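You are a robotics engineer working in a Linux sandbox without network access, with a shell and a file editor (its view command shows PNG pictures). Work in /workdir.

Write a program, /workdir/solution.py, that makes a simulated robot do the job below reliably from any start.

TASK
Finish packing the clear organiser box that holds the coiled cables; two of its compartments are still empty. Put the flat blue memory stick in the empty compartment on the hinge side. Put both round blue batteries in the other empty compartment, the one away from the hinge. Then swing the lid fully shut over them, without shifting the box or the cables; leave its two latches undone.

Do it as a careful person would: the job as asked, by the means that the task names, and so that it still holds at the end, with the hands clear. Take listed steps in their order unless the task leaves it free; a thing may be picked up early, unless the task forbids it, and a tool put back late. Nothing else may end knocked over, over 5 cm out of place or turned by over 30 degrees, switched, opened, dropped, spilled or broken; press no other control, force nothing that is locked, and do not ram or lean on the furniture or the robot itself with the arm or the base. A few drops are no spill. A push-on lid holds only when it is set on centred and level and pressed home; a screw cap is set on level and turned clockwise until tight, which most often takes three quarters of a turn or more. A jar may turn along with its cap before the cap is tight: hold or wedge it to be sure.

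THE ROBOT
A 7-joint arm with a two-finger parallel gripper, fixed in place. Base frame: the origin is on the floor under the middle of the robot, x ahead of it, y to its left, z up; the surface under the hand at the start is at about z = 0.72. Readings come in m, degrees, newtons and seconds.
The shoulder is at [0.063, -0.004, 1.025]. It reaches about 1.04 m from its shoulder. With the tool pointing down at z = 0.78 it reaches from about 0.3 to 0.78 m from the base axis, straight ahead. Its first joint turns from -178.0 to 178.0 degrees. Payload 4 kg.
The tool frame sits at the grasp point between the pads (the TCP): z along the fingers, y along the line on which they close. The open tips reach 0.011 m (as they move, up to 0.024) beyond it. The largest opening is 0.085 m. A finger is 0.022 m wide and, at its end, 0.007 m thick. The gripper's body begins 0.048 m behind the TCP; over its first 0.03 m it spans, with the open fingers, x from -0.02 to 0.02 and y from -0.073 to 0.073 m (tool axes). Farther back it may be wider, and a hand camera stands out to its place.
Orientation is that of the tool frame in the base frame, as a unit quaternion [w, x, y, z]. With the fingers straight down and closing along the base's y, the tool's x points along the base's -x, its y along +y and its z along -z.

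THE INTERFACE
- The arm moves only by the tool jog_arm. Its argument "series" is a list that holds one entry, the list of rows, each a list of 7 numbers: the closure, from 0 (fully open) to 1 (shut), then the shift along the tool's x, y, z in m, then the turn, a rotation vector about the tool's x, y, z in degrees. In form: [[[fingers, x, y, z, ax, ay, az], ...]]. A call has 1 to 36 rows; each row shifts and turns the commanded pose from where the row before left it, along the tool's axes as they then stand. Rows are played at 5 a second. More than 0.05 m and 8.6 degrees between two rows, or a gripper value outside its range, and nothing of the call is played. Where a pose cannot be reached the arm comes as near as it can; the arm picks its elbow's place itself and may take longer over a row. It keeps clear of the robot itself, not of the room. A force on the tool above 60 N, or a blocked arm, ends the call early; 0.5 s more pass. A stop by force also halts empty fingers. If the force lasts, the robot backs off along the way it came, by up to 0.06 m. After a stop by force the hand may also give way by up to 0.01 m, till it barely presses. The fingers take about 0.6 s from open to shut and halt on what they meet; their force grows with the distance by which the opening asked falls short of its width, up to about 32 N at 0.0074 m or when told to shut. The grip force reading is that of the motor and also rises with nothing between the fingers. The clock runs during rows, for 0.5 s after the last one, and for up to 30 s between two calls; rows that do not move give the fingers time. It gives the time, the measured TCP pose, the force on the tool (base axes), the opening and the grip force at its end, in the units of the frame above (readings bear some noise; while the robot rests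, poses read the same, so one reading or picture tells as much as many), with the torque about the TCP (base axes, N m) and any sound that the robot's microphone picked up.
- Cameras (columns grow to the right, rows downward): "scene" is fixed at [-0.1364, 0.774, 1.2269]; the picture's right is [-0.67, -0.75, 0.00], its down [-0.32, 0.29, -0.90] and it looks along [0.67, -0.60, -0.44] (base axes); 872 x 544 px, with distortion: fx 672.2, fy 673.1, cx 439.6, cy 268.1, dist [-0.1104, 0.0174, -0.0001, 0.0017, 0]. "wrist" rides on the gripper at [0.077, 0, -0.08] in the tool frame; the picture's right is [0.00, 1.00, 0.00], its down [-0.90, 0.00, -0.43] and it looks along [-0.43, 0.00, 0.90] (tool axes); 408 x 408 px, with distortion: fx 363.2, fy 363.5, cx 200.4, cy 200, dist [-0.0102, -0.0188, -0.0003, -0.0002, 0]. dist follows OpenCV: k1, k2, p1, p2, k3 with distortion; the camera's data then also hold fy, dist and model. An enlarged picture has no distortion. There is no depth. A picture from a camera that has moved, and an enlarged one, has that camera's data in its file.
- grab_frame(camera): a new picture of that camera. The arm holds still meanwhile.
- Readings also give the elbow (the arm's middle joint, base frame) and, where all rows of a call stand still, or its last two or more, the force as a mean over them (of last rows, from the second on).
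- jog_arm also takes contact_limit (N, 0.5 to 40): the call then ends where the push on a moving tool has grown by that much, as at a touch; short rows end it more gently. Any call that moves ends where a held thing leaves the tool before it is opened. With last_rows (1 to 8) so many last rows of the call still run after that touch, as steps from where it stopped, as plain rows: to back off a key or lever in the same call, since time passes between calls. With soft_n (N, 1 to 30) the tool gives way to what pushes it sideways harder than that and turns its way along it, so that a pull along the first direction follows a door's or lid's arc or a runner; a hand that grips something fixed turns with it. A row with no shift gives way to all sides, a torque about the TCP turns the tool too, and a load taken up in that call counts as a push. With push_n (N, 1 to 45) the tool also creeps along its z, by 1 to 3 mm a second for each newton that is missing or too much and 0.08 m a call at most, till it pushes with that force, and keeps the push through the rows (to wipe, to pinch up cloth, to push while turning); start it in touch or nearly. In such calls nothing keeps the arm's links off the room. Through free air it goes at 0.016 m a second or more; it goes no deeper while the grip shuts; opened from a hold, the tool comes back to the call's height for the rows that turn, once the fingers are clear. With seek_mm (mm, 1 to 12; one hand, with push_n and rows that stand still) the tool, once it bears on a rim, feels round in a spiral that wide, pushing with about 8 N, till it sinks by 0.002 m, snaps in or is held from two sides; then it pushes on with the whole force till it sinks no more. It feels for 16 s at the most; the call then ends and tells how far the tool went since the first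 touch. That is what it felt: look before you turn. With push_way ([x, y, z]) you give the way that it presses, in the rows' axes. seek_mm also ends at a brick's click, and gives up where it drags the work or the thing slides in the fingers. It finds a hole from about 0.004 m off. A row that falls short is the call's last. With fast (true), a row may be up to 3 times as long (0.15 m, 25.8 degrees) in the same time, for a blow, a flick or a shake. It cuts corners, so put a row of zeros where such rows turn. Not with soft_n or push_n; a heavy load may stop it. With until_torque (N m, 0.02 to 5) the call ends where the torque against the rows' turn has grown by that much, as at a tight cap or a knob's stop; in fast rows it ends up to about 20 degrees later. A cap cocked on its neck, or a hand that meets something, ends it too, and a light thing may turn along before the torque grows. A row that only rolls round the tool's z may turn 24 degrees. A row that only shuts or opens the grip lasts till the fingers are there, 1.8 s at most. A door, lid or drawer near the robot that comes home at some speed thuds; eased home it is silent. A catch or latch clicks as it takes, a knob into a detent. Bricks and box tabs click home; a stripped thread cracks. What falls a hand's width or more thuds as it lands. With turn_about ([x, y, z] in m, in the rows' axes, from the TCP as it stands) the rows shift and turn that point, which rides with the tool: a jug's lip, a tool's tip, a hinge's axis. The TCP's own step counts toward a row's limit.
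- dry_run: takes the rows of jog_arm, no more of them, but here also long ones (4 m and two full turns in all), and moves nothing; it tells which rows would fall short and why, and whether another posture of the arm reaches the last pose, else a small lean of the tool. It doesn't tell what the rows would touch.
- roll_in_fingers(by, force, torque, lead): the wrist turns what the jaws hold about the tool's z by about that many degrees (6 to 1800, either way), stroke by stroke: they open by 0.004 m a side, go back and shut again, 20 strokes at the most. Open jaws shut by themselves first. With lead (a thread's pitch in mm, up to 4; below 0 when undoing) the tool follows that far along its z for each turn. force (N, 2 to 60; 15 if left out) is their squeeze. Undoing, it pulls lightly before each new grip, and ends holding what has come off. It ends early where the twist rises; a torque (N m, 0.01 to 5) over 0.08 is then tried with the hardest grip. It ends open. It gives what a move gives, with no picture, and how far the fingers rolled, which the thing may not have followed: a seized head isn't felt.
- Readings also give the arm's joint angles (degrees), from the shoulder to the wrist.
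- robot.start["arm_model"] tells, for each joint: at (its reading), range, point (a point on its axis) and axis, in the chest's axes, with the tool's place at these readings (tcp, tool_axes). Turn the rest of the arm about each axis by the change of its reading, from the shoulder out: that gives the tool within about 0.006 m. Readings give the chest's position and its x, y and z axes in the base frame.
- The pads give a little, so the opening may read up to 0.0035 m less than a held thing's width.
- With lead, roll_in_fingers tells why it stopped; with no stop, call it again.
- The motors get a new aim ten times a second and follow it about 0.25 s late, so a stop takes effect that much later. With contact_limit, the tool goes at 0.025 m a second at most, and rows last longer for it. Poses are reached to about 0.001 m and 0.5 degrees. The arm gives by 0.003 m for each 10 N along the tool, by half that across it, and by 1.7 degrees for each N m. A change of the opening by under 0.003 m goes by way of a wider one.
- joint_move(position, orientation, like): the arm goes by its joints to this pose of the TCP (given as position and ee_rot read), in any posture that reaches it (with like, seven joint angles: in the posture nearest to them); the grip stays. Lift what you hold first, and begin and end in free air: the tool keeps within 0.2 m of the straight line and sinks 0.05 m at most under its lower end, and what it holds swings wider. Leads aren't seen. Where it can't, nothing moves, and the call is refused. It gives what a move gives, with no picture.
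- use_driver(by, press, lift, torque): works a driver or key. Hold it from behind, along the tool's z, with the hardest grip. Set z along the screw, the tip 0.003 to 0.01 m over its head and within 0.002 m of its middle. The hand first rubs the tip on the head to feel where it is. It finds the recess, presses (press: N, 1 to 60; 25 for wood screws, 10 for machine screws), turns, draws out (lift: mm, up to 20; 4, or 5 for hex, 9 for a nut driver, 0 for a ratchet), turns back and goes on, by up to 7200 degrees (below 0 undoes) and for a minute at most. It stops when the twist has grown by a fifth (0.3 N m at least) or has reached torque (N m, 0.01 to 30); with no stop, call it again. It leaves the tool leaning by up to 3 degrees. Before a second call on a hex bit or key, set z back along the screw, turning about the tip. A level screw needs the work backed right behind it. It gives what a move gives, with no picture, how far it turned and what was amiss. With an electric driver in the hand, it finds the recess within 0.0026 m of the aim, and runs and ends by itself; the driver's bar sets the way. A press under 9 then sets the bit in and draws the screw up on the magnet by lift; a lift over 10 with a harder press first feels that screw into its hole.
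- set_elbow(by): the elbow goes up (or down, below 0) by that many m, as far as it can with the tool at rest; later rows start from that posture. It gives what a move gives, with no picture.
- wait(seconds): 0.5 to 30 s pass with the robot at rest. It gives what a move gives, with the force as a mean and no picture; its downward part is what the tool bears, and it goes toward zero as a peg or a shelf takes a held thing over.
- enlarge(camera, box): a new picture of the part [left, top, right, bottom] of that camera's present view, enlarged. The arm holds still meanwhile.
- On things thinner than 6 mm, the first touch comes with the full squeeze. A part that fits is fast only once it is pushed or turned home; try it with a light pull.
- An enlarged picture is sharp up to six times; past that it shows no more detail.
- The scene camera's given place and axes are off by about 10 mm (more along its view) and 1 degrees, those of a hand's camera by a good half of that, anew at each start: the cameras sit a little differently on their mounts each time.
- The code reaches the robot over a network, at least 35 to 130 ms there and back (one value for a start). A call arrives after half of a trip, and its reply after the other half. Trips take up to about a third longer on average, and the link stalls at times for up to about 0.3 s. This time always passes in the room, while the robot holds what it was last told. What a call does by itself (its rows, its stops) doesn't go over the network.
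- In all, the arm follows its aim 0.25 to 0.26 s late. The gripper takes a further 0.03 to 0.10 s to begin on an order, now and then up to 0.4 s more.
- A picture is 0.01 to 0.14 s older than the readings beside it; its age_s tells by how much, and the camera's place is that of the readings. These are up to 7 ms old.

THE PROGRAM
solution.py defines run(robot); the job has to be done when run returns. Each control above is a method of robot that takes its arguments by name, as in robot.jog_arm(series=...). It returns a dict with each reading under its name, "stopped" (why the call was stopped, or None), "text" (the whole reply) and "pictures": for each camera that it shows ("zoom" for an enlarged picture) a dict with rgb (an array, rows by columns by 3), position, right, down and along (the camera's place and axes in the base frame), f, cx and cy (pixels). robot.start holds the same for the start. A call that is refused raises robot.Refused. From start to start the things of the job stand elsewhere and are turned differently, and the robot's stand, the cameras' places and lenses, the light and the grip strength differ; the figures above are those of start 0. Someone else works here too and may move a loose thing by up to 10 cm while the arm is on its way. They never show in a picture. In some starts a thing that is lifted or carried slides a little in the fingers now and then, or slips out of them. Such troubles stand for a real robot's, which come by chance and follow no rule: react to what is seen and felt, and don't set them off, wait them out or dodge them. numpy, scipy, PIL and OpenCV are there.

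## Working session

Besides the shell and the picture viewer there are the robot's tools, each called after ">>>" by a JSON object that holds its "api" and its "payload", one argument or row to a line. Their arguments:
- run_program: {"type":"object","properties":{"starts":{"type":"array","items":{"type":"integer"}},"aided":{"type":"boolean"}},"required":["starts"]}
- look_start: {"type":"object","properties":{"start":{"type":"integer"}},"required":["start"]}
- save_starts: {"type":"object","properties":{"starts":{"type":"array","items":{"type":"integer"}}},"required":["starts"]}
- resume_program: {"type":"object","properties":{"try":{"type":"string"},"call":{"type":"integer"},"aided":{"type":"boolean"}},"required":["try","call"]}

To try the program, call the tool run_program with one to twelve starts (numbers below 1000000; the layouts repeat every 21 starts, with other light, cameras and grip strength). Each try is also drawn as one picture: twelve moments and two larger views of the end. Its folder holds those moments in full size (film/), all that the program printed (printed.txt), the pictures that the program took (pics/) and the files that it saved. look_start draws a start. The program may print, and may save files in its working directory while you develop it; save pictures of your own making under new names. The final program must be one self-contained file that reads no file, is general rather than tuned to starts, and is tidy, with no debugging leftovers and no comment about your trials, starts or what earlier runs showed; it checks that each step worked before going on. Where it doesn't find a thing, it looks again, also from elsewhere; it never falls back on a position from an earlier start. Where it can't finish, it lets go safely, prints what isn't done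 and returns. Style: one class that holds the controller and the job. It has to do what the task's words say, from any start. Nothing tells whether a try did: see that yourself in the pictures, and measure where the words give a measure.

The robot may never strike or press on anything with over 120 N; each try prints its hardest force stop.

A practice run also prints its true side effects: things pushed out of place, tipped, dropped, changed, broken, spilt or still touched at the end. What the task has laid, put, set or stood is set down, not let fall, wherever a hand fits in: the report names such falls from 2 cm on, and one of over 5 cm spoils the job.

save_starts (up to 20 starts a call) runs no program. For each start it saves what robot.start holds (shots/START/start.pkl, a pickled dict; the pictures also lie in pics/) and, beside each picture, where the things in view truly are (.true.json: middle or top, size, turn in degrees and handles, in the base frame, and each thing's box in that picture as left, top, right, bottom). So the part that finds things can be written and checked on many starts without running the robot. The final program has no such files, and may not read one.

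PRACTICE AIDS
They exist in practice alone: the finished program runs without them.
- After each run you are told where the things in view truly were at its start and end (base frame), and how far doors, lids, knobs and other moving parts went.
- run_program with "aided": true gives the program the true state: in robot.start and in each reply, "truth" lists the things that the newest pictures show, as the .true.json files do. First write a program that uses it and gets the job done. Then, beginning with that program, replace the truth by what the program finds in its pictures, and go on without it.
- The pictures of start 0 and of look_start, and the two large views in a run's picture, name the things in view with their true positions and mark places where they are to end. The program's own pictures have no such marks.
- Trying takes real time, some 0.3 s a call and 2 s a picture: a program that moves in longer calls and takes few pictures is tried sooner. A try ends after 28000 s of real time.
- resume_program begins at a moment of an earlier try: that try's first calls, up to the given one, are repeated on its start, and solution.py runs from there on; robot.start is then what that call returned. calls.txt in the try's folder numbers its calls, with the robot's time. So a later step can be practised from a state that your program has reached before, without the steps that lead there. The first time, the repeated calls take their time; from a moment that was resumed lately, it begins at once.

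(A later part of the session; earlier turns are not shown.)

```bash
        half = np.clip(np.ptp(pixels, axis=0).max() / 2, size / 12, size / 2 - 4)
        middle = np.clip((pixels.max(0) + pixels.min(0)) / 2, half, size - half)
        return self.robot.enlarge(camera="wrist", box=[int(edge) for edge in (*(middle - half), *(middle + half))])["pictures"]["zoom"]

    def camera(self, pic):
        axes = np.column_stack([pic["right"], pic["down"], pic["along"]])
        if pic.get("fixed"):
            return pic["position"], axes
        return pic["position"] + axes @ self.mount[:3], axes @ Rotation.from_rotvec(self.mount[3:]).as_matrix()

    def project(self, pic, points):
        origin, axes = self.camera(pic)
        local = (points - origin) @ axes
        x, y = np.moveaxis(local[..., :2] / np.maximum(local[..., 2:], 1e-3), -1, 0)
        if "dist" in pic:
            k1, k2, p1, p2, _ = pic["dist"]
            r = np.minimum(x * x + y * y, 1.0)
            k = 1 + k1 * r + k2 * r * r
            x, y = x * k + 2 * p1 * x * y + p2 * (r + 2 * x * x), y * k + p1 * (r + 2 * y * y) + 2 * p2 * x * y
        return np.stack([pic["f"] * x + pic["cx"], pic.get("fy", pic["f"]) * y + pic["cy"]], -1)

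    def on_plane(self, pic, pixels, height):
        origin, axes = self.camera(pic)
        flat = (np.reshape(pixels, (-1, 2)) - [pic["cx"], pic["cy"]]) / [pic["f"], pic.get("fy", pic["f"])]
        if "dist" in pic and len(flat):
            flat = cv2.undistortPoints(flat[:, None], np.eye(3), np.array(pic["dist"], float))[:, 0]
        rays = np.column_stack([flat, np.ones(len(flat))]) @ axes.T
        return origin + rays * ((height - origin[2]) / np.minimum(rays[:, 2], -1e-3))[:, None]

    def sample(self, pic, image, points):
        """The image's values where the points show, and whether they are in view."""
        pixels = self.project(pic, points).astype(np.float32)
        grid = pixels.reshape(-1, pixels.shape[-2], 2)
        values = cv2.remap(image, grid[..., 0], grid[..., 1], cv2.INTER_LINEAR, borderMode=cv2.BORDER_REPLICATE)
        return values.reshape(pixels.shape[:-1]), np.all((pixels > 1) & (pixels < np.array(image.shape[::-1]) - 2), -1)

    def region(self, pic, points):
        mask = np.zeros(pic["rgb"].shape[:2], np.uint8)
        cv2.fillConvexPoly(mask, cv2.convexHull(self.project(pic, points).clip(-5000, 5000).round().astype(np.int32)), 1)
        return mask > 0

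    @staticmethod
    def shade(pic):
        return np.log(pic["rgb"].astype(np.float32).mean(2) + 12)

    @staticmethod
    def corners(low, high):
        return np.array(list(itertools.product(*zip(low, high))))

    @staticmethod
    def grid(reach, cell):
        ticks = np.arange(-reach, reach, cell)
        return np.stack([*np.meshgrid(ticks, ticks), np.zeros((len(ticks), len(ticks)))], -1)

    def viewpoint(self, target, distance, roll, lean):
        """The tool's pose from which the hand camera has the target in the middle of its picture."""
        frame = hand_pose(target, np.degrees(np.arctan2(*(target - self.shoulder)[1::-1])) + roll, lean)
        return frame @ pose(np.array([-0.077, 0, 0.08]) - distance * np.array([-0.431, 0, 0.902]))

    def look_down(self, target, height=0.325):
        """Puts the hand camera straight over the target."""
        heading = np.degrees(np.arctan2(*(target - self.shoulder)[1::-1]))
        rolls, leans = np.array(list(itertools.product(range(-135, 136, 45), (25.5, 14.0)))).T
        options = hand_pose([*target[:2], self.table + height], heading + rolls, leans) @ pose((-0.077, 0, 0.08))
        cost = self.strain(options) + np.abs(rolls - self.reading["joint angles"][6]) / 400 + (leans < 20) * 0.3
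        if cost.min() > 8:
            return False
        self.fly(options[np.argmin(cost)])
        return True

    # ------------------------------------------------------------------ finding the box

    def match_box(self, pic, centre, reach, yaws, heights, cell):
        """Searches the picture for the grid of the box's rim and dividers; gives a score up to 1 and a pose."""
        shade, plane, gap = self.shade(pic), self.grid(reach, cell), max(2, round(0.003 / cell))
        best = (0.0, None)
        for height, yaw in itertools.product(heights, yaws):
            points = apply(pose([*centre[:2], self.table + RIM_Z + height], yaw), plane)
            top, seen = self.sample(pic, shade, points)
            score = 0
            for axis, half, places in ((0, RIM_X, (-RIM_Y, 0, RIM_Y)), (1, RIM_Y, (-RIM_X, -WEB_X, WEB_X, RIM_X))):
                smooth = gaussian_filter1d(top, 0.004 / cell, 1 - axis)
                ridge = np.tanh((smooth - (np.roll(smooth, gap, axis) + np.roll(smooth, -gap, axis)) / 2) / 0.08) * seen
                size = 2 * round(0.92 * half / cell) + 1
                line = cv2.blur(ridge, (1, size) if axis else (size, 1), borderType=cv2.BORDER_CONSTANT)
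                line = np.sqrt(np.maximum(line, 0) + 0.01)
                line = (line + cv2.dilate(line, np.ones((1, 3) if axis else (3, 1)))) / 2
                score = score + sum(np.roll(line, -round(place / cell), axis) for place in places) / 7
            at = np.unravel_index(np.argmax(score), score.shape)
            if score[at] > best[0]:
                best = (float(score[at]), pose(points[at] - [0, 0, RIM_Z], yaw))
        return best

    def find_lines(self, pic, box, window):
        """Points on the box's thin bright lines: their pixels, and rows of x, y, z, crossing axis and width."""
        lines = []
        for y, z, half, width in ((RIM_Y, RIM_Z, RIM_X, 0.0022), (0, WEB_Z, RIM_X, 0.0017), (FOOT_Y, FOOT_Z, FOOT_X, 0.0014)):
            lines += [(x, side, z, 1, width) for side in {-y, y} for x in np.linspace(0.012 - half, half - 0.012, 24)]
        for x, z, half, width in ((RIM_X, RIM_Z, RIM_Y, 0.0022), (WEB_X, WEB_Z, RIM_Y, 0.0017), (FOOT_X, FOOT_Z, FOOT_Y, 0.0014)):
            lines += [(side, y, z, 0, width) for side in (-x, x) for y in np.linspace(0.012 - half, half - 0.012, 16)]
        lines, step = np.array(lines), 0.0002
        across, along = np.eye(3)[lines[:, 3].astype(int)], np.eye(3)[1 - lines[:, 3].astype(int)]
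        offsets = np.arange(-40, 41) * step
        local = (lines[:, None, None, :3] + across[:, None, None] * offsets[:, None, None]
                 + along[:, None, None] * np.linspace(-0.0035, 0.0035, 9)[:, None])
        values, seen = self.sample(pic, self.shade(pic), apply(box, local))
        profile = gaussian_filter1d(values.mean(2), 1.5, 1)
        index, gap = np.arange(len(offsets)), np.round(lines[:, 4:] / step).astype(int)
        ridge = np.minimum(*(profile - np.take_along_axis(profile, np.clip(index + side * gap, 0, index[-1]), 1) for side in (-1, 1)))
        ridge = np.where(np.abs(offsets) <= window, ridge, -1)
        found = offsets[np.argmax(ridge, 1)]
        good = (ridge.max(1) > 0.035) & seen.all((1, 2)) & (np.abs(found) < window - step)
        return self.project(pic, apply(box, lines[:, :3] + across * found[:, None]))[good], lines[good]

    def line_errors(self, pic, pixels, lines, box):
        local = apply(np.linalg.inv(box), self.on_plane(pic, pixels, box[2, 3] + lines[:, 2]))
        return (local - lines[:, :3])[np.arange(len(lines)), lines[:, 3].astype(int)]

    def fit_box(self, pics, guesses, calibrate):
        """Fits the box's pose, and with calibrate the camera's mount too; gives it and the marks that agree."""
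        start = shifted(guesses[0], (0, 0, self.table - guesses[0][2, 3]))
        spread = np.array([0.02, 0.02, 0.002, 5] + [0.006, 0.006, 0.008, 0.012, 0.012, 0.012] * calibrate)
        state = np.r_[np.zeros(4), self.mount][:len(spread)] / spread

        def unpack(state):
            values = state * spread
            if calibrate:
                self.mount = values[4:]
            return start @ pose(values[:3], values[3])

        def misfit(state):
            box = unpack(state)
            return np.concatenate([self.line_errors(pic, *mark, box) for pic, mark in zip(pics, marks)])

        def cost(state):
            error = misfit(state) / 0.0004
            return np.r_[0.25 * np.sign(error) * np.sqrt(2 * np.hypot(1, error) - 2), state]

        for window in (0.003, 0.002, 0.0014):
            marks = [self.find_lines(pic, guess, window) for pic, guess in zip(pics, guesses)]
            state = least_squares(cost, state).x
            guesses = [unpack(state)] * len(pics)
        return guesses[0], np.concatenate([lines for _, lines in marks])[np.abs(misfit(state)) < 0.0005]

    def refresh_box(self, pic):
        """Corrects the box's pose from one picture; tells whether the box is still about where it was."""
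        box, lines = self.fit_box([pic], [self.box], False)
        if min((lines[:, 3] == axis).sum() for axis in (0, 1)) < 14:
            return False
        self.box = box
        return True

    def lid_frame(self, box, angle):
        """Origin in the middle of the hinge, y from the lid's free edge to the hinge, z out of its top."""
        return box @ pose((0, HINGE_Y, RIM_Z), roll=-angle)

    def find_lid(self, pics, box):
        """How clearly the outline of a raised lid shows at the box's hinge side, and at what angle."""
        angles = np.arange(40.0, 140.0)
        outline = np.array([(x, 0.001 - LID_LENGTH, 0.001) for x in np.linspace(-0.09, 0.09, 30)]
                           + [(x, -y, 0.001) for x in (-RIM_X, RIM_X) for y in np.linspace(0.02, 0.12, 25)])
        points = apply(self.lid_frame(box, angles), outline)
        total, count = 0, 0
        for pic in pics:
            ridge = cv2.morphologyEx(cv2.GaussianBlur(self.shade(pic), (0, 0), 0.8), cv2.MORPH_TOPHAT, np.ones((9, 9)))
            values, seen = self.sample(pic, np.tanh(ridge / 0.12), points)
            total, count = total + (values * seen).sum(1), count + seen.sum(1)
        score = total / (count + 20)
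        return float(score.max() - np.median(score)), float(angles[np.argmax(score)])

    def empty_column(self, pics):
        """The middle of the pair of compartments with the plainest floors."""
        cells = np.array([[(x, y, 0.008) for y in ROWS.values()] for x in COLUMNS])
        points = apply(self.box, cells[:, :, None, None] + self.grid(0.018, 0.001))
        busy = np.median([self.sample(pic, self.shade(pic), points)[0].std((2, 3)) for pic in pics], 0)
        return COLUMNS[int(np.argmin(busy.sum(1)))]

    def measure_box(self, guess, overview):
        """Looks at a supposed box from all round; calibrates the camera on it and finds its hinge side."""
        pics, guesses = [], []
        views = [(0, 22), (60, 5), (130, 12), (-60, 12), (-130, 0)]
        for roll, lean in views:
            self.fly(self.viewpoint(guess[:3, 3] + [0, 0, 0.02], 0.315, roll, lean))
            pic = self.robot.enlarge(camera="wrist", box=[20, 20, 388, 388])["pictures"]["zoom"]
            yaw = np.degrees(np.arctan2(guess[1, 0], guess[0, 0]))
            if not pics:
                score, found = self.match_box(pic, guess[:3, 3], 0.22, yaw + np.arange(-6, 7, 2), (-0.01, 0, 0.01), 0.002)
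                if score < 0.68:
                    return False
                guess, yaw = raised(found, self.table - found[2, 3]), np.degrees(np.arctan2(found[1, 0], found[0, 0]))
            score, found = self.match_box(pic, guess[:3, 3], 0.14, yaw + np.arange(-2, 3), np.arange(-0.024, 0.025, 0.006), 0.001)
            if score > 0.75:
                pics.append(pic)
                guesses.append(found)
        if len(pics) < 4:
            return False
        box, lines = self.fit_box(pics, guesses, True)
        if len(lines) < 80 * len(pics):
            return False
        sides = [box, box @ pose(yaw=180)]
        lids = [self.find_lid(pics + overview, side) for side in sides]
        side = int(lids[1] > lids[0])
        self.box, self.lid, self.table = sides[side], lids[side][1], box[2, 3]
        if self.column is None:
            self.column = self.empty_column(pics)
        return True

    def survey(self, radii=(0.58,)):
        """Yields pictures of the table from high up, beginning where blue things show to the scene camera."""
        self.grip(1)
        self.note_spots(self.picture("scene"))
        seen = np.mean(self.spots, 0) if self.spots else self.tool[:3, 3]
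        middle = np.degrees(np.arctan2(*(seen - self.shoulder)[1::-1]))
        for radius, offset in itertools.product(radii, (0, 30, 60, -30, -60, 90, -90)):
            if abs(middle + offset) < 112:
                target = apply(pose([*self.shoulder[:2], self.table], middle + offset), np.array([radius, 0, 0]))
                self.fly(self.viewpoint(target, 0.53, 0, 25.5))
                pic = self.picture()
                self.note_spots(pic)
                yield target, pic

    def find_box(self):
        for target, pic in self.survey((0.58, 0.45, 0.68)):
            score, guess = self.match_box(pic, target, 0.36, np.arange(-90, 90, 2.5), (0,), 0.002)
            if score > 0.62 and self.measure_box(guess, [pic]):
                return
        raise Trouble("the box was not found")

    # ------------------------------------------------------------------ finding the blue things

    @staticmethod
    def surface(kind, blue_only=False):
        """Points on a thing, or on its blue part, in the thing's frame."""
        shape = SHAPES[kind]
        ring = np.column_stack([np.cos(np.arange(16) * np.pi / 8), np.sin(np.arange(16) * np.pi / 8)])
        ring = np.sign(ring.round(6)) * (np.array([shape.width, shape.height]) / 2 - shape.bevel) + ring * shape.bevel
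        tail, neck, tip = -shape.length / 2, shape.length / 2 - shape.metal, shape.length / 2
        if kind == "stick":
            slices = [(tail, 0.7), (tail + 0.0027, 1), (neck - 0.0027, 1), (neck, 0.7), (tip, 0.7)]
        else:
            slices = [(tail + 0.0003, 1), (neck, 1), (tip, 1)]
        return np.array([(x, *point * size) for x, size in slices[:len(slices) - blue_only] for point in ring])

    @staticmethod
    def blue(pic):
        rgb = cv2.GaussianBlur(pic["rgb"].astype(np.float32), (0, 0), 0.8)
        return (rgb[..., 2] - rgb[..., 0]) / (rgb[..., 2] + rgb[..., 0] + 12) > 0.26

    @staticmethod
    def blobs(mask, pixel):
        """Outlines of the patches in a mask, largest first; pixel is the size of one pixel in metres."""
        def kernel(size):
            return np.ones((round(size / pixel) | 1,) * 2, np.uint8)

        mask = cv2.morphologyEx(mask.astype(np.uint8), cv2.MORPH_OPEN, kernel(0.001))
        count, labels = cv2.connectedComponents(cv2.dilate(mask, kernel(0.003)))
        labels = labels * mask
        sizes = np.bincount(labels.ravel(), minlength=count) * pixel ** 2
        return [cv2.convexHull(np.argwhere(labels == label)[:, ::-1].astype(np.float32))[:, 0]
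                for label in np.argsort(-sizes) if label and sizes[label] > 8e-5]

    def patches(self, pic, within=True):
        """The blue patches of about a thing's size: their outlines, middles on the table and areas."""
        found = []
        for outline in self.blobs(self.blue(pic) & within, (self.camera(pic)[0][2] - self.table) / pic["f"]):
            flat = self.on_plane(pic, outline, self.table + 0.007)
            area = cv2.contourArea(flat[:, :2].astype(np.float32))
            if 1.5e-4 < area < 3e-3:
                found.append((outline, (flat.max(0) + flat.min(0)) / 2, area))
        return found

    def note_spots(self, pic):
        for _, place, _ in self.patches(pic):
            if 0.25 < np.hypot(*(place - self.shoulder)[:2]) < 0.95:
                self.spots = [spot for spot in self.spots if np.linalg.norm(spot - place) > 0.022] + [place]

    def outline_errors(self, pic, outline, kind, frame):
        """How far the blue part of a thing at this pose overshoots the outline, all round."""
        pixel = np.linalg.norm(frame[:3, 3] - self.camera(pic)[0]) / pic["f"]
        model = self.project(pic, apply(frame, self.surface(kind, True)))
        return ((model @ DIRECTIONS).max(0) - (outline @ DIRECTIONS).max(0)) * pixel

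    def fit_thing(self, views, kind, start, spread, offset=0.0):
        """Fits a thing to its outlines; spread is how far x, y, z, yaw and pitch may stray from the start."""
        def unpack(state):
            values = state * spread
            return start @ pose(values[:3], values[3], values[4])

        def misfit(state):
            return np.concatenate([self.outline_errors(*view, kind, unpack(state)) - offset for view in views])

        state = least_squares(lambda state: np.r_[misfit(state) / 0.0005, state], np.zeros(5), loss="soft_l1").x
        return unpack(state), float(np.sqrt(np.mean(misfit(state) ** 2)))

    def metal_shows(self, pic, kind, frame):
        """How strongly a bright strip shows where a thing at this pose has its metal end."""
        neck = SHAPES[kind].length / 2 - SHAPES[kind].metal
        x, y = np.meshgrid(np.linspace(neck + 0.002, neck + 0.009, 20), np.linspace(-0.0095, 0.0095, 48))
        values, _ = self.sample(pic, self.shade(pic), apply(frame, np.stack([x, y, np.full_like(x, 0.002)], -1)))
        profile = gaussian_filter1d(values.reshape(48, 4, 5).mean(2), 1, 0)
        ground = np.maximum(np.minimum.accumulate(profile), np.minimum.accumulate(profile[::-1])[::-1])
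        return (profile - ground)[8:40].mean()

    def identify(self, views):
        """The thing that the outlines in two pictures belong to, or None."""
        fits = []
        for kind, shape in SHAPES.items():
            flat = self.on_plane(*views[0], self.table + shape.height / 2)
            middle, sides, yaw = cv2.minAreaRect((flat[:, :2] * 1000).astype(np.float32))
            start = pose([*np.divide(middle, 1000), flat[0, 2]], yaw + 90 * (sides[1] > sides[0])) @ pose((shape.metal / 2, 0, 0))
            frame, misfit = self.fit_thing(views, kind, start, np.array([0.02, 0.02, 0.006, 30, 8]))
            turned = frame @ pose((-shape.metal, 0, 0), 180)
            frame = max(frame, turned, key=lambda option: sum(self.metal_shows(pic, kind, option) for pic, _ in views))
            fits.append((misfit, Thing(kind, frame)))
        misfit, thing = min(fits, key=lambda fit: fit[0])
        return thing if misfit < 0.002 else None

    def stereo(self, target, reach):
        """Two close-ups of the target from places along the hinge's direction, and the last wide picture."""
        pics = []
        points = target + self.grid(reach * 1.01, reach * 0.5).reshape(-1, 3)
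        for index in range(2):
            if index:
                away = self.box[:3, 0] * np.sign((target - self.camera(wide)[0]) @ self.box[:3, 0])
                self.follow([shifted(self.tool, 0.07 * away)], rest=2)
            wide = self.picture()
            pics.append(self.close_up(wide, points))
        return pics, wide

    def inspect(self, spot):
        """Looks closely at the blue thing nearest to a spot; gives it and a wide picture round it."""
        self.grip(1)
        for _ in range(3):
            inward = self.box[:3, 0] * np.sign((self.shoulder - spot) @ self.box[:3, 0])
            if not self.look_down(spot - 0.035 * inward):
                break
            wide = self.picture()
            self.note_spots(wide)
            places = [place for _, place, _ in self.patches(wide) if not self.is_packed(place)]
            if not places:
                break
            previous, spot = spot, min(places, key=lambda place: np.linalg.norm(place - spot))
            if np.linalg.norm(spot - previous) > 0.025:
                continue
            pics, wide = self.stereo(spot, 0.04)
            views = [(pic, min(patches, key=lambda patch: np.linalg.norm(patch[1] - spot))[0])
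                     for pic in pics if (patches := self.patches(pic))]
            thing = self.identify(views) if len(views) == 2 else None
            if thing:
                return thing, wide
        return None, None

    def is_packed(self, place):
        return any(np.linalg.norm((thing.pose[:3, 3] - place)[:2]) < 0.02 for things in self.packed.values() for thing in things)

    def seek(self, kind):
        """Finds a thing of this kind that is not packed yet."""
        others = []

        def nearby():
            while (spots := [spot for spot in self.spots if not self.is_packed(spot)
                             and all(np.linalg.norm((spot - other)[:2]) > 0.022 for other in others)]):
                spot = min(spots, key=lambda spot: np.linalg.norm(spot - self.tool[:3, 3]))
                self.spots = [other for other in self.spots if other is not spot]
                thing, wide = self.inspect(spot)
                if thing and thing.kind == kind:
                    return thing, wide
                others.extend([spot, thing.pose[:3, 3]] if thing else [spot])
            return None

        found = nearby()
        for radii in ((0.58,), (0.7, 0.42)):
            if found is None:
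                others.clear()
                found = next(filter(None, (nearby() for _ in self.survey(radii))), None)
        if found is None:
            raise Trouble(f"no further {kind} was found")
        return found

    def take_stock(self):
        """Looks into the two compartments and notes what lies properly in each."""
        self.grip(1)
        for attempt in range(2):
            target = apply(self.box, np.array([self.column, 0, 0.008]))
            self.look_down(target - 0.035 * self.box[:3, 0])
            pics, wide = self.stereo(target, 0.062)
            if self.refresh_box(wide):
                break
            if attempt or not self.measure_box(self.box, []):
                self.find_box()
        self.note_spots(wide)
        for kind, row in ROWS.items():
            cell = apply(self.box, self.corners((self.column - CELL_X - 0.002, row - CELL_Y - 0.001, 0.008),
                                                (self.column + CELL_X + 0.002, row + CELL_Y + 0.001, 0.008)))
            first, second = (self.patches(pic, self.region(pic, cell)) for pic in pics)
            self.packed[kind] = []
            for outline, place, area in first if second else []:
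                twin = min(second, key=lambda patch: np.linalg.norm(patch[1] - place))
                if kind == "battery" and min(area, twin[2]) > 9.5e-4:
                    self.packed[kind] += [Thing(kind, pose(place))] * 2
                    continue
                thing = self.identify([(pics[0], outline), (pics[1], twin[0])])
                if thing and thing.kind == kind and apply(thing.pose, self.surface(kind))[:, 2].max() < self.table + RIM_Z:
                    self.packed[kind].append(thing)

    # ------------------------------------------------------------------ clearances

    @staticmethod
    def tip(width):
        """How far the fingertips reach beyond the TCP at this opening."""
        return np.sqrt(0.0575 ** 2 - (width / 2 - 0.0057) ** 2) - 0.0332

    def hand(self, width):
        """Points on the outside of the hand at this opening, in the tool's frame."""
        half, tip = width / 2, self.tip(width)
        pad = [(0.011, half, 0), (0.011, half + 0.0065, 0), (0.011, half + 0.0065, 0.037), (0.014, half + 0.012, 0.04),
               (0.0175, half + 0.013, 0.062), (0.02, 0.022, 0.115)]
        back = [(0, half + 0.0065, 0), (0.009, half + 0.0115, 0.0065), (0.009, half + 0.013, 0.01), (0.009, half + 0.013, 0.037),
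                (0.009, half + 0.03, 0.045), (0.007, 0.066, 0.092), (0.012, 0.042, 0.11)]
        points = [point for chain in (pad, back) for a, b in zip(chain, chain[1:])
                  for point in np.linspace(a, b, 2 + int(np.linalg.norm(np.subtract(a, b)) / 0.008))[:-1]]
        fingers = [(x * i, y * j, tip - height) for x, y, height in points for i in (-1, 1) for j in (-1, 1)]
        body = [(radius * np.cos(a), radius * np.sin(a), z) for radius, z in ((0.038, -0.094), (0.04, -0.14), (0.047, -0.2))
                for a in np.arange(16) * np.pi / 8]
        block = self.corners((-0.054, -0.018, -0.126), (-0.033, 0.018, -0.084))
        camera = [(x, y, z) for x, z in ((0.087, -0.085), (0.097, -0.107), (0.064, -0.096), (0.05, -0.105)) for y in (-0.013, 0.013)]
        bracket = self.corners((0.04, -0.046, -0.164), (0.079, 0.046, -0.141))
        return np.vstack([fingers, body, block, camera, bracket])

    @staticmethod
    def distance(*excess):
        """Signed distance to a block, from how far a point lies beyond its faces along each axis."""
        return np.sqrt(sum(np.maximum(part, 0) ** 2 for part in excess)) + np.minimum(np.maximum.reduce(excess), 0)

    def gaps(self, points):
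        """Distances of points to the box's walls and cables, and to its lid."""
        x, y, z = np.moveaxis(apply(np.linalg.inv(self.box), points), -1, 0)
        outside = np.maximum(np.abs(x) - RIM_X, np.abs(y) - RIM_Y) - 0.0015
        inside = np.minimum(CELL_X - np.abs(x - self.column), CELL_Y - np.abs(np.abs(y) - ROWS["stick"]))
        walls = self.distance(np.maximum(outside, inside), z - RIM_Z)
        cables = self.distance(np.maximum(outside + 0.003, CELL_X + 0.003 - np.abs(x - self.column)), z - RIM_Z - 0.008)
        x, y, z = np.moveaxis(apply(np.linalg.inv(self.lid_frame(self.box, self.lid)), points), -1, 0)
        length = (LID_LENGTH + LATCH_LENGTH) / 2
        lid = self.distance(np.abs(x) - RIM_X - 0.0015, np.abs(y + length) - length,
                            np.abs(z - LID_THICKNESS / 2) - LID_THICKNESS / 2 - 0.001)
        return np.minimum(walls, cables), lid

    def crowding(self, points):
        walls, lid = self.gaps(points)
        return shortfall(walls, 0.0045, 0.002) + shortfall(lid, 0.011, 0.004)

    def gap_to(self, thing, points):
        shape = SHAPES[thing.kind]
        x, y, z = np.moveaxis(apply(np.linalg.inv(thing.pose), points), -1, 0)
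        return self.distance(np.abs(x) - shape.length / 2, np.hypot(y, z) - shape.width / 2)

    def clutter(self, pic, thing):
        """A cost for hand points near what lies round a thing: low things of colour, and tall bright bedding."""
        rgb, cell, reach = cv2.blur(pic["rgb"].astype(np.float32), (3, 3)), 0.002, 0.16
        middle = np.array([*thing.pose[:2, 3], self.table])
        plane = middle + self.grid(reach, cell)
        wood = np.median(self.sample(pic, rgb[..., 2].copy(), middle + self.grid(0.045, cell))[0])
        bright = rgb[..., 2] > 1.9 * wood + 10
        box = np.vstack([apply(self.box, self.corners((-0.105, -0.07, 0), (0.105, 0.075, RIM_Z))),
                         apply(self.lid_frame(self.box, self.lid), self.corners((-0.105, -0.15, 0), (0.105, 0, 0.008)))])
        bright &= ~self.region(pic, box)
        small = bright | self.blue(pic) | (rgb[..., 0] > 2 * rgb[..., 1] + 10)
        small &= ~self.region(pic, apply(thing.pose, self.surface(thing.kind) * (1.12, 1.3, 1)))
        low, seen = self.sample(pic, small.astype(np.float32), plane + [0, 0, 0.009])
        free = cv2.distanceTransform(((low < 0.5) | ~seen).astype(np.uint8), cv2.DIST_L2, 5).clip(0, 100) * cell
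        tall, _ = self.sample(pic, bright.astype(np.float32), plane + [0, 0, 0.055])
        tall = cv2.morphologyEx((tall > 0.5).astype(np.uint8), cv2.MORPH_OPEN, np.ones((15, 15), np.uint8))
        depth = cv2.distanceTransform(cv2.dilate(tall, np.ones((7, 7), np.uint8)), cv2.DIST_L2, 5).clip(0, 100) * cell
        bedding = np.where(depth > 0, np.minimum(0.06 + 0.9 * depth, 0.19), -1)

        def cost(points):
            local = points - middle
            where = np.moveaxis((local[..., 1::-1] + reach) / cell, -1, 0)
            gaps = self.distance(map_coordinates(free, where, order=1, mode="nearest"), local[..., 2] - 0.02)
            heads = local[..., 2] - map_coordinates(bedding, where, order=0, mode="nearest")
            return np.minimum(shortfall(gaps, 0.005, 0.004), 2) + np.tanh(shortfall(heads, 0.012, 0.03)) * 2

        return cost

    # ------------------------------------------------------------------ planning

    def plan_release(self, kind, in_hand):
        """The cost and the tool's pose of the best way to lay a thing, held like this, in its compartment."""
        shape, row = SHAPES[kind], ROWS[kind]
        body = apply(in_hand, self.surface(kind))
        hand = self.hand(shape.width + 0.004)
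        rest = self.box[2, 3] + FLOOR_Z

        def rate(states):
            x, y, rise, yaw, pitch, roll = states.T
            tools = self.box @ pose(np.column_stack([self.column + x, row + y, 0 * x]), yaw, pitch, roll) @ np.linalg.inv(in_hand)
            points = apply(tools, np.vstack([body, hand]))
            lift = rest - points[..., 2].min(1) + np.abs(rise)
            points[..., 2] += lift[:, None]
            tools[:, 2, 3] += lift
            drop = points[:, :len(body), 2].mean(1) - rest - shape.height / 2
            cost = self.crowding(points[:, :len(body)]) + self.crowding(points[:, len(body):]) + (drop / 0.008) ** 2
            cost += self.strain(tools) + (pitch / 30) ** 2 + (roll / 60) ** 2
            for other in self.packed[kind]:
                cost += shortfall(self.gap_to(other, points), 0.002, 0.0015)
            if kind == "battery" and not self.packed[kind]:
                cost += (0.012 - y) / 0.008
            return cost, tools

        yaws = (40, -40, 140, -140) if kind == "stick" else (0, 180)
        starts = [(0, y, rise) for y in (-0.007, 0.007) for rise in (0.002, 0.014)] if self.packed[kind] else [(0, 0, 0)]
        states = np.array([(*start, yaw, 0, 0) for yaw in yaws for start in starts], float)
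        moves = np.vstack([np.zeros(6), np.eye(6), -np.eye(6)]) * (0.003, 0.003, 0.003, 6, 6, 6)
        for scale in (1, 1, 1, 1, 0.5, 0.5, 0.5, 0.5, 0.25, 0.25, 0.25, 0.12, 0.12):
            trials = states[:, None] + moves * scale
            cost = rate(trials.reshape(-1, 6))[0].reshape(len(states), -1)
            states = trials[np.arange(len(states)), cost.argmin(1)]
            states = states[cost.min(1) < cost.min() * 3 + 10]
        cost, tools = rate(states)
        return float(cost.min()), tools[np.argmin(cost)]

    def plan_grasps(self, thing, wide):
        """Ways to pick a thing up, best first: the tool's pose, the opening, and the pose of the release."""
        shape, clutter = SHAPES[thing.kind], self.clutter(wide, thing)
        level = thing.pose.copy()
        if level[2, 3] - self.table < shape.height / 2 + 0.006:
            level = pose([*level[:2, 3], min(level[2, 3], self.table + shape.height / 2 + 0.002)],
                         np.degrees(np.arctan2(level[1, 0], level[0, 0])))
        rolls = (0,) if thing.kind == "stick" else (0, -12, 12, -24, 24)
        openings = shape.width + np.array([0.013, 0.008])
        options = []
        for yaw, lean, along in itertools.product((0, 180), (0, -12, 12, -22, 22, -30, 30), (-0.007, 0, 0.007)):
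            picks = []
            for roll, opening in itertools.product(rolls, openings):
                tool = pose((along, 0, 0), roll=roll) @ hand_pose(yaw=yaw, lean=lean) @ pose((0, 0, -self.tip(shape.width)))
                lowest = apply(tool, self.hand(shape.width))[:, 2].min() + shape.height / 2
                tool = level @ tool @ pose((0, 0, lowest / -tool[2, 2]))
                points = apply(tool, self.hand(opening))
                cost = (self.crowding(points) + clutter(points) + self.strain(tool) + self.strain(raised(tool, 0.04))
                        + (lean / 40) ** 2 + (roll / 18) ** 2 + (along / 0.016) ** 2 + 0.3 * (opening < openings[0]))
                picks.append((float(cost), tool, opening))
            options.append(min(picks, key=lambda pick: pick[0]))
        plans = []
        for cost, tool, opening in sorted(options, key=lambda option: option[0]):
            if cost > 40 or len(plans) >= 12 and cost > min(plan[0] for plan in plans):
                break
            more, release = self.plan_release(thing.kind, self.gripped(tool, level))
            plans.append((cost + more, tool, opening, release))
        return [plan[1:] for plan in sorted(plans, key=lambda plan: plan[0])]

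    @staticmethod
    def gripped(tool, frame):
        """The pose in the hand that a thing takes when the fingers shut on it."""
        local = np.linalg.inv(tool) @ frame
        along = local[:3, 0] * (1, 0, 1) / np.hypot(local[0, 0], local[2, 0])
        across = np.array([0, np.sign(local[1, 1]), 0])
        local[:3, :3], local[1, 3] = np.column_stack([along, across, np.cross(along, across)]), 0
        return local

    def hovering(self, tool, kind, in_hand):
        """The pose over this one at which the hand and what it holds clear the rim."""
        lowest = apply(tool, np.vstack([apply(in_hand, self.surface(kind)), self.hand(SHAPES[kind].width)]))[:, 2].min()
        return raised(tool, max(self.table + RIM_Z + 0.015 - lowest, 0.02))

    def route(self, start, goal, kind, in_hand):
        """A low way from pose to pose for the hand with a thing in it, round the lid and beside the cables."""
        points = np.vstack([apply(in_hand, self.surface(kind)), self.hand(SHAPES[kind].width)])
        height = max(start[2, 3], goal[2, 3])
        ring = [apply(self.box, np.array([x, y, height - self.table])) for x in (-0.2, self.column, 0.2)
                for y in (-0.16, -0.03, 0.05, 0.19) if x != self.column or abs(y) > 0.1]
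        way = goal[:3, 3] - start[:3, 3]
        early = start[:3, 3] + way * min(0.1 / max(np.linalg.norm(way), 1e-6), 0.5)

        def leg(first, last):
            poses = self.sweep(first, last, 0.02, 6.0)
            walls, lid = self.gaps(apply(poses, points))
            x, y, z = apply(np.linalg.inv(self.box), (poses @ in_hand)[:, :3, 3]).T
            astray = ((np.abs(x) < RIM_X) & (np.abs(y) < RIM_Y)
                      & ((np.abs(x - self.column) > CELL_X + 0.003) | (np.abs(y - ROWS[kind]) > CELL_Y)))
            risk = shortfall(walls, 0.008, 0.003) + shortfall(lid, 0.012, 0.003) + self.strain(poses) / 3
            return risk.max() + 0.02 * len(poses) + 0.3 * astray.sum() + 8 * max(z.max() - 0.07, 0), list(poses)

        def stops(frame, places):
            return [shifted(frame, place - frame[:3, 3]) for place in places]

        firsts = stops(start, [start[:3, 3], early, *ring]) + [self.cruising(start)]
        lasts = stops(goal, [goal[:3, 3], *ring]) + [self.cruising(goal)]
        outs = [leg(start, stop) for stop in firsts]
        ins = [leg(stop, goal) for stop in lasts]
        far = np.linalg.norm(way) > 0.2
        best = (np.inf, None)
        for i, j in sorted(itertools.product(range(len(outs)), range(len(ins))), key=lambda at: outs[at[0]][0] + ins[at[1]][0]):
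            cost = outs[i][0] + ins[j][0] + 0.5 * (far and i == 0)
            if cost < best[0]:
                more, middle = leg(firsts[i], lasts[j])
                best = min(best, (cost + more, outs[i][1] + middle + ins[j][1]), key=lambda option: option[0])
        return best[1]

    # ------------------------------------------------------------------ picking and placing

    def outline_near(self, pic, mask, kind, frame):
        """The outline of the largest blue patch about a thing that is expected at this pose."""
        near = self.region(pic, apply(frame, self.surface(kind) * (1.7, 1.8, 1.8)))
        outlines = self.blobs(mask & near, np.linalg.norm(frame[:3, 3] - self.camera(pic)[0]) / pic["f"])
        return outlines[0] if outlines else None

    def pick(self, thing, wide, avoid):
        """Picks a thing up; tells whether it is held. Grasps that met something are added to avoid."""
        kind, shape = thing.kind, SHAPES[thing.kind]
        for grasp, opening, release in self.plan_grasps(thing, wide):
            if any(angle_between(grasp, other) < 15 and np.linalg.norm((grasp - other)[:3, 3]) < 0.02 for other in avoid):
                continue
            in_hand = self.gripped(grasp, thing.pose)
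            lifted, hover = self.hovering(grasp, kind, in_hand), self.hovering(release, kind, in_hand)
            if self.reachable([*self.flight(grasp), lifted, *self.route(lifted, hover, kind, in_hand)[::2], hover, release]):
                break
        else:
            raise Trouble(f"the {kind} lies where the hand cannot take it")
        self.grip(opening)
        self.fly(raised(grasp, 0.1))
        if self.lower(raised(grasp, 0.03), 0.008, 5.0):
            avoid.append(grasp)
            return False
        pic = self.picture()
        outline = self.outline_near(pic, self.blue(pic), kind, thing.pose)
        if outline is None:
            return False
        frame, misfit = self.fit_thing([(pic, outline)], kind, thing.pose, np.array([0.01, 0.01, 0.001, 10, 1]))
        if misfit > 0.0015 or np.linalg.norm((frame - thing.pose)[:3, 3]) > 0.006 or angle_between(frame, thing.pose) > 8:
            return False
        grasp = shifted(grasp, (frame - thing.pose)[:3, 3] * (1, 1, 0))
        self.settle(raised(grasp, 0.03))
        if not self.lower(raised(grasp, 0.005), 0.003):
            self.lower(raised(grasp, -0.003), 0.001)
        if self.tool[2, 3] > grasp[2, 3] + 0.004:
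            avoid.append(grasp)
            return False
        self.follow([raised(self.tool, 0.0007)])
        self.grip(0)
        width = self.reading["grip_width"]
        if not shape.width - 0.005 < width < shape.width + 0.002:
            self.grip(opening)
            return False
        pic, frame = self.picture(), self.tool @ self.gripped(self.tool, frame)
        outline, offset = self.outline_near(pic, self.blue(pic), kind, frame), 0.0
        if outline is not None:
            frame, _ = self.fit_thing([(pic, outline)], kind, frame, np.array([0.005, 0.002, 0.0007, 1, 1]))
            offset = self.outline_errors(pic, outline, kind, frame).clip(-0.001, 0.001)
        self.held = Hold(kind, np.linalg.inv(self.tool) @ frame, width, offset)
        self.follow([self.hovering(self.tool, kind, self.held.pose)], 0.008)
        return self.holding()

    def holding(self):
        if self.held and self.reading["grip_width"] < self.held.width - 0.005:
            self.spots.append(np.array([*self.tool[:2, 3], self.table + 0.007]))
            self.held = None
        return self.held is not None

    def check_hold(self):
        """Measures how the thing sits in the fingers now; gives the last picture taken for it."""
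        kind, mask = self.held.kind, True
        for step in ((0, 0, 0), (0, -0.02, 0.005), (0.02, 0, 0.015)):
            self.follow([shifted(self.tool, self.box[:3, :3] @ step)], 0.01, rest=1)
            if not self.holding():
                return None
            pic, frame = self.picture(), self.tool @ self.held.pose
            mask = mask & self.blue(pic)
            outline = self.outline_near(pic, mask, kind, frame)
            if outline is not None:
                frame, misfit = self.fit_thing([(pic, outline)], kind, frame, np.array([0.01, 0.001, 0.004, 1, 10]), self.held.offset)
                if misfit < 0.0005:
                    break
        if outline is not None and misfit < 0.0015:
            self.held = self.held._replace(pose=np.linalg.inv(self.tool) @ frame)
        return pic

    def place(self):
        """Carries the held thing to its compartment and lays it there; tells whether it was let go there."""
        kind = self.held.kind
        for _ in range(6):
            _, release = self.plan_release(kind, self.held.pose)
            hover = self.hovering(release, kind, self.held.pose)
            if not self.follow(self.route(self.tool, hover, kind, self.held.pose), 0.025, 7.0) and self.holding():
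                raise Trouble("the arm was stopped on its way: " + self.reading["stopped"])
            pic = self.check_hold() if self.holding() else None
            if pic is None:
                return False
            self.refresh_box(pic)
            _, release = self.plan_release(kind, self.held.pose)
            hover = self.hovering(release, kind, self.held.pose)
            if angle_between(hover, self.tool) > 20:
                continue
            self.follow([hover], 0.008, 4.0, rest=1)
            self.settle(hover)
            if not self.lower(raised(release, 0.004)):
                self.lower(raised(release, -0.002), 0.001)
            if not self.holding():
                return False
            if self.tool[2, 3] < release[2, 3] + 0.005:
                self.held = None
                self.grip(SHAPES[kind].width + 0.004)
                self.follow([raised(self.tool, 0.03)], 0.004)
                return True
            self.follow([hover], 0.005)
        raise Trouble(f"the {kind} does not go into its compartment")

    def pack(self, kind, count):
        avoid = []
        for _ in range(8):
            if len(self.packed[kind]) >= count:
                return
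            if self.pick(*self.seek(kind), avoid):
                self.place()
                self.withdraw()
                self.take_stock()
            else:
                self.withdraw()
        if len(self.packed[kind]) < count:
            raise Trouble(f"the {kind} could not be packed")

    def withdraw(self):
        self.follow([raised(self.tool, 0.03)], 0.01)
        self.follow([self.cruising(self.tool)], 0.025)

    # ------------------------------------------------------------------ the lid

    def lid_path(self, side, tilt, lean, gap):
        """Poses that bring the lid down with its free edge between the fingers and sliding towards the lower tip."""
        poses = []
        for angle in np.r_[np.arange(self.lid, 20, -2.5), np.arange(18, 2.9, -1.5)]:
            share = min((self.lid - angle) / (self.lid - 25), 1)
            depth = np.interp(angle, (3, 30, 90), (0.004, 0.013, 0.02))
            edge = apply(self.lid_frame(self.box, angle), np.array([0, -LID_LENGTH, 0]))
            frame = shifted(self.box, edge - self.box[:3, 3]) @ pose(roll=tilt * share + (90 - self.lid) * (1 - share))
            spare = (gap - LID_THICKNESS) / 2 * max(1 - (self.lid - angle) / 10, 0)
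            tool = pose((0, gap / 2 - spare, 0)) @ hand_pose(yaw=side, lean=lean) @ pose((0, 0, -self.tip(gap)))
            poses.append(frame @ raised(tool, 0.011 * abs(np.sin(np.radians(lean))) - depth))
        return np.array(poses)

    def look_at_lid(self):
        """Tells whether the lid still stands up, and notes its angle."""
        self.grip(1)
        pics = []
        for x in (0.06, -0.06):
            self.look_down(apply(self.box, np.array([x, -0.03, 0])), 0.45)
            pics.append(self.picture())
        score, angle = self.find_lid(pics, self.box)
        if score > 0.2:
            self.lid = angle
        return score > 0.2

    def swing_lid(self):
        gap, options = 0.025, []
        for side, tilt, lean in itertools.product((0, 180), (38, 28, 18), (0, -15, 15, -28, 28)):
            path = self.lid_path(side, tilt, lean, gap)
            options.append((self.strain(path).max() + (38 - tilt) / 15 + (lean / 25) ** 2, path))
        for _, path in sorted(options, key=lambda option: option[0]):
            above = shifted(path[0], -0.045 * self.lid_frame(self.box, self.lid)[:3, 1])
            away = shifted(path[-1], self.box[:3, :3] @ (0, -0.014, 0))
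            if self.reachable([*self.flight(above), *path[::2], away]):
                break
        else:
            raise Trouble("the arm cannot follow the lid")
        self.grip(gap)
        self.fly(above)
        self.settle(above)
        if self.follow([path[0]], 0.004, contact_limit=3.0):
            self.follow(path[:-8])
            self.follow(path[-8:], 0.002)
            self.follow([away], 0.0015)
            self.follow([shifted(away, self.box[:3, :3] @ (0, -0.015, 0.01))], 0.01)
        self.withdraw()

    def press_lid(self):
        """Presses lightly on the front of the lid; tells whether it lies on the rim."""
        options = self.box @ hand_pose((0, -0.045, RIM_Z + LID_THICKNESS + self.tip(0)), np.arange(0, 360, 90))
        shut = options[np.argmin(self.strain(options))]
        self.grip(0.002)
        self.fly(raised(shut, 0.04))
        touched = self.lower(raised(shut, 0.008), 0.004, 6.0) or self.lower(raised(shut, -0.005), 0.001, 6.0)
        height = self.tool[2, 3] - shut[2, 3]
        self.follow([raised(self.tool, 0.01)], 0.002)
        self.withdraw()
        return touched and height < 0.003

    def shut_lid(self):
        self.look_at_lid()
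        for _ in range(3):
            self.swing_lid()
            if not self.look_at_lid() and self.press_lid():
                return
        raise Trouble("the lid is not fully shut")

    # ------------------------------------------------------------------ the job

    def let_go(self):
        """Sets down whatever is held, beside the box, and takes the hand clear."""
        if self.holding():
            beside = apply(self.box, np.array([np.copysign(0.17, self.column), -0.05, 0]))
            over = self.hovering(self.tool, self.held.kind, self.held.pose)
            self.follow([over, shifted(over, (beside - over[:3, 3]) * (1, 1, 0))], 0.01, contact_limit=5.0)
            self.lower(raised(self.tool, self.table - self.tool[2, 3]), 0.003)
            self.grip(self.held.width + 0.008)
        self.withdraw()

    def run(self):
        steps = [("finding the box", self.find_box),
                 ("packing the memory stick", lambda: self.pack("stick", 1)),
                 ("packing the first battery", lambda: self.pack("battery", 1)),
                 ("packing the second battery", lambda: self.pack("battery", 2)),
                 ("shutting the lid", self.shut_lid)]
        for index, (_, step) in enumerate(steps):
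            try:
                step()
            except (Trouble, self.robot.Refused) as trouble:
                print(f"Stopped: {trouble}. Not done: {', '.join(name for name, _ in steps[index:])}.")
                self.let_go()
                return
        print("The stick and both batteries are packed and the lid is shut.")


def run(robot):
    Packer(robot).run()
EOF
cat > dev/wrap.py <<'EOF'


# ---------------- debug wrapper
import pickle, time, traceback
class Spy:
    def __init__(s, robot, log):
        s.r = robot; s.log = log; s.Refused = robot.Refused; s.start = robot.start; s.n = 0; s.truth = {}
    def __getattr__(s, name):
        f = getattr(s.r, name)
        def g(**k):
            o = f(**k); s.n += 1
            if 'truth' in o and o.get('pictures'): s.last = o['truth']
            s.log.append((s.n, name, {a: b for a, b in k.items()}, o))
            extra = [l for l in o['text'].split('\n') if 'sound' in l.lower() or 'heard' in l.lower() or 'thud' in l or 'click' in l]
            if extra: s.say('SOUND', extra)
            if name == 'dry_run' and 'fall short' in o['text']: s.say('dry', o['text'][:160])
            if name == 'joint_move': s.say('JOINT_MOVE')
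            if o.get('stopped') and 'as much as was asked' not in o['stopped']: s.say('STOP', o['stopped'][:150])
            return o
        return g
    def say(s, *a): s.lines.append(f'[{s.n}] ' + ' '.join(str(x) for x in a))
def mm(v): return np.round(np.asarray(v) * 1e3, 1).tolist()
def ang(f): return [round(float(a), 1) for a in Rotation.from_matrix(f[:3, :3]).as_euler('ZYX', degrees=True)]
class Debug(Packer):
    def say(s, *a): s.robot.say(*a)
    def inbox(s, f): g = np.linalg.inv(s.box) @ f; return mm(g[:3, 3]), ang(g)
    def snap(s, tag): s.robot.log.append((s.robot.n, 'state', tag, {k: v for k, v in s.__dict__.items() if k not in ('robot',)} | {'packed': {k: [tuple(t) for t in v] for k, v in s.packed.items()}, 'held': s.held and tuple(s.held)}))
    def measure_box(s, *a):
        r = super().measure_box(*a); s.say('measure_box', r, r and (mm(s.box[:3, 3]), ang(s.box), s.lid, s.column, mm(s.mount))); s.snap('box'); return r
    def find_lid(s, *a):
        r = super().find_lid(*a); s.say('lid', np.round(r, 2)); return r
    def refresh_box(s, pic):
        b = s.box; r = super().refresh_box(pic); d = np.linalg.inv(b) @ s.box; s.say('refresh', r, mm(d[:3, 3]), ang(d)[0]); return r
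    def fit_thing(s, views, kind, start, spread, offset=0.0):
        f, m = super().fit_thing(views, kind, start, spread, offset); d = np.linalg.inv(start) @ f
        s.say('  fit', len(views), kind, mm(d[:3, 3]), ang(d)[:2], 'misfit', mm(m)); return f, m
    def inspect(s, spot):
        r = super().inspect(spot); s.say('inspect', mm(spot[:2]), r[0] and (r[0].kind, mm(r[0].pose[:3, 3]), ang(r[0].pose))); return r
    def take_stock(s):
        super().take_stock(); s.say('STOCK', {k: [s.inbox(t.pose) for t in v] for k, v in s.packed.items()}); s.snap('stock')
    def plan_grasps(s, thing, wide):
        s.quiet = True; t = time.time(); r = super().plan_grasps(thing, wide); s.quiet = False
        if r: g = np.linalg.inv(thing.pose) @ r[0][0]; s.say('grasp', mm(g[:3, 3]), ang(g), mm(r[0][1]), 'n', len(r), 't', round(time.time() - t, 1))
        return r
    def plan_release(s, kind, in_hand):
        c, tool = super().plan_release(kind, in_hand)
        if not getattr(s, 'quiet', 0):
            w, l = s.gaps(apply(tool, s.hand(SHAPES[kind].width + 0.004))); b = s.gaps(apply(tool @ in_hand, s.surface(kind)))[0]
            s.say('release', round(c, 2), s.inbox(tool @ in_hand), 'tool', s.inbox(tool)[1], 'gaps', mm([w.min(), l.min(), b.min()])); s.rel = tool
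        return c, tool
    def pick(s, *a):
        s.snap('pick'); r = super().pick(*a); s.say('PICK', r, s.reading['grip_width'], s.reading['joint angles'], 't', s.reading['clock']); s.snap('picked'); return r
    def place(s):
        r = super().place(); s.say('PLACE', r, s.reading['joint angles']); s.snap('placed'); return r
    def lower(s, goal, *a):
        r = super().lower(goal, *a); s.say('  lower', r, mm((s.tool - goal)[:3, 3]), s.reading['grip_width']); return r
    def press_lid(s):
        r = super().press_lid(); s.say('PRESS', r); return r
    def swing_lid(s):
        s.snap('swing'); super().swing_lid(); s.say('SWUNG', s.reading['joint angles'])
def run(robot):
    log = []; spy = Spy(robot, log); spy.lines = []
    try:
        job = Debug(spy); globals().get('custom', Debug.run)(job)
    except Exception:
        spy.say(traceback.format_exc()); print('CRASH')
    finally:
        open('dbg.txt', 'w').write('\n'.join(spy.lines) + '\n'); pickle.dump(log, open('log.pkl', 'wb'))
EOF
cat > dev/mk.sh <<'EOF'
#!/bin/bash
cd /workdir; cat dev/main.py dev/wrap.py "$@" > solution.py; python3 -m py_compile solution.py
EOF
chmod +x dev/mk.sh; dev/mk.sh; python3 -m pyflakes dev/main.py 2>&1 | head
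```

```text
python3.13: No module named pyflakes
```

>>> {"api": "run_program", "payload": {
  "starts": [3],
  "aided": true
}}

```text
start 3: the program ran to its end; ended at 1 s after 2 calls; force stops 0; side effects: none; picture: runs/009_start3/film.png
truly, at the start (base frame, m): usb stick middle [0.567, 0.332, 0.724], turned 74.0 degrees; organiser box back right compartment top [0.267, 0.459, 0.722], turned 0.0 degrees; aa battery middle [0.32, 0.309, 0.727], turned -24.0 degrees; organiser box front right compartment top [0.267, 0.396, 0.722], turned 0.0 degrees; aa battery middle [0.501, 0.534, 0.727], turned 43.0 degrees; organiser box lid middle [0.2, 0.497, 0.813], turned to 87.7 degrees (shut 0.0, open 200.0); marker pen middle [0.3, 0.237, 0.729], turned 0.0 degrees; coiled ivory cable small plug middle [0.21, 0.371, 0.734], turned -92.0 degrees; coiled ivory cable wide plug middle [0.206, 0.414, 0.734], turned -71.0 degrees; coiled ivory cable middle [0.198, 0.395, 0.727]; back middle coiled white cable wide plug middle [0.206, 0.445, 0.735], turned 132.0 degrees; clear organiser box middle [0.2, 0.425, 0.733], turned 0.0 degrees
truly, at the end (base frame, m): usb stick middle [0.567, 0.332, 0.724], turned 74.0 degrees; organiser box back right compartment top [0.267, 0.459, 0.722], turned 0.0 degrees; aa battery middle [0.32, 0.309, 0.727], turned -24.0 degrees; organiser box front right compartment top [0.267, 0.396, 0.722], turned 0.0 degrees; aa battery middle [0.501, 0.534, 0.727], turned 43.0 degrees; organiser box lid middle [0.2, 0.497, 0.813], turned to 87.7 degrees (shut 0.0, open 200.0); marker pen middle [0.3, 0.237, 0.729], turned 0.0 degrees; coiled ivory cable small plug middle [0.21, 0.371, 0.734], turned -92.0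 degrees; coiled ivory cable wide plug middle [0.206, 0.414, 0.734], turned -71.0 degrees; coiled ivory cable middle [0.198, 0.395, 0.727]; back middle coiled white cable wide plug middle [0.206, 0.445, 0.735], turned 132.0 degrees; clear organiser box middle [0.2, 0.425, 0.733], turned 0.0 degrees
truly, parts that move: organiser box lid turns from 0 (shut) to 200 (open) degrees: 87.7 at the start, 87.7 to 87.7 on the way, 87.7 at the end
CRASH
```

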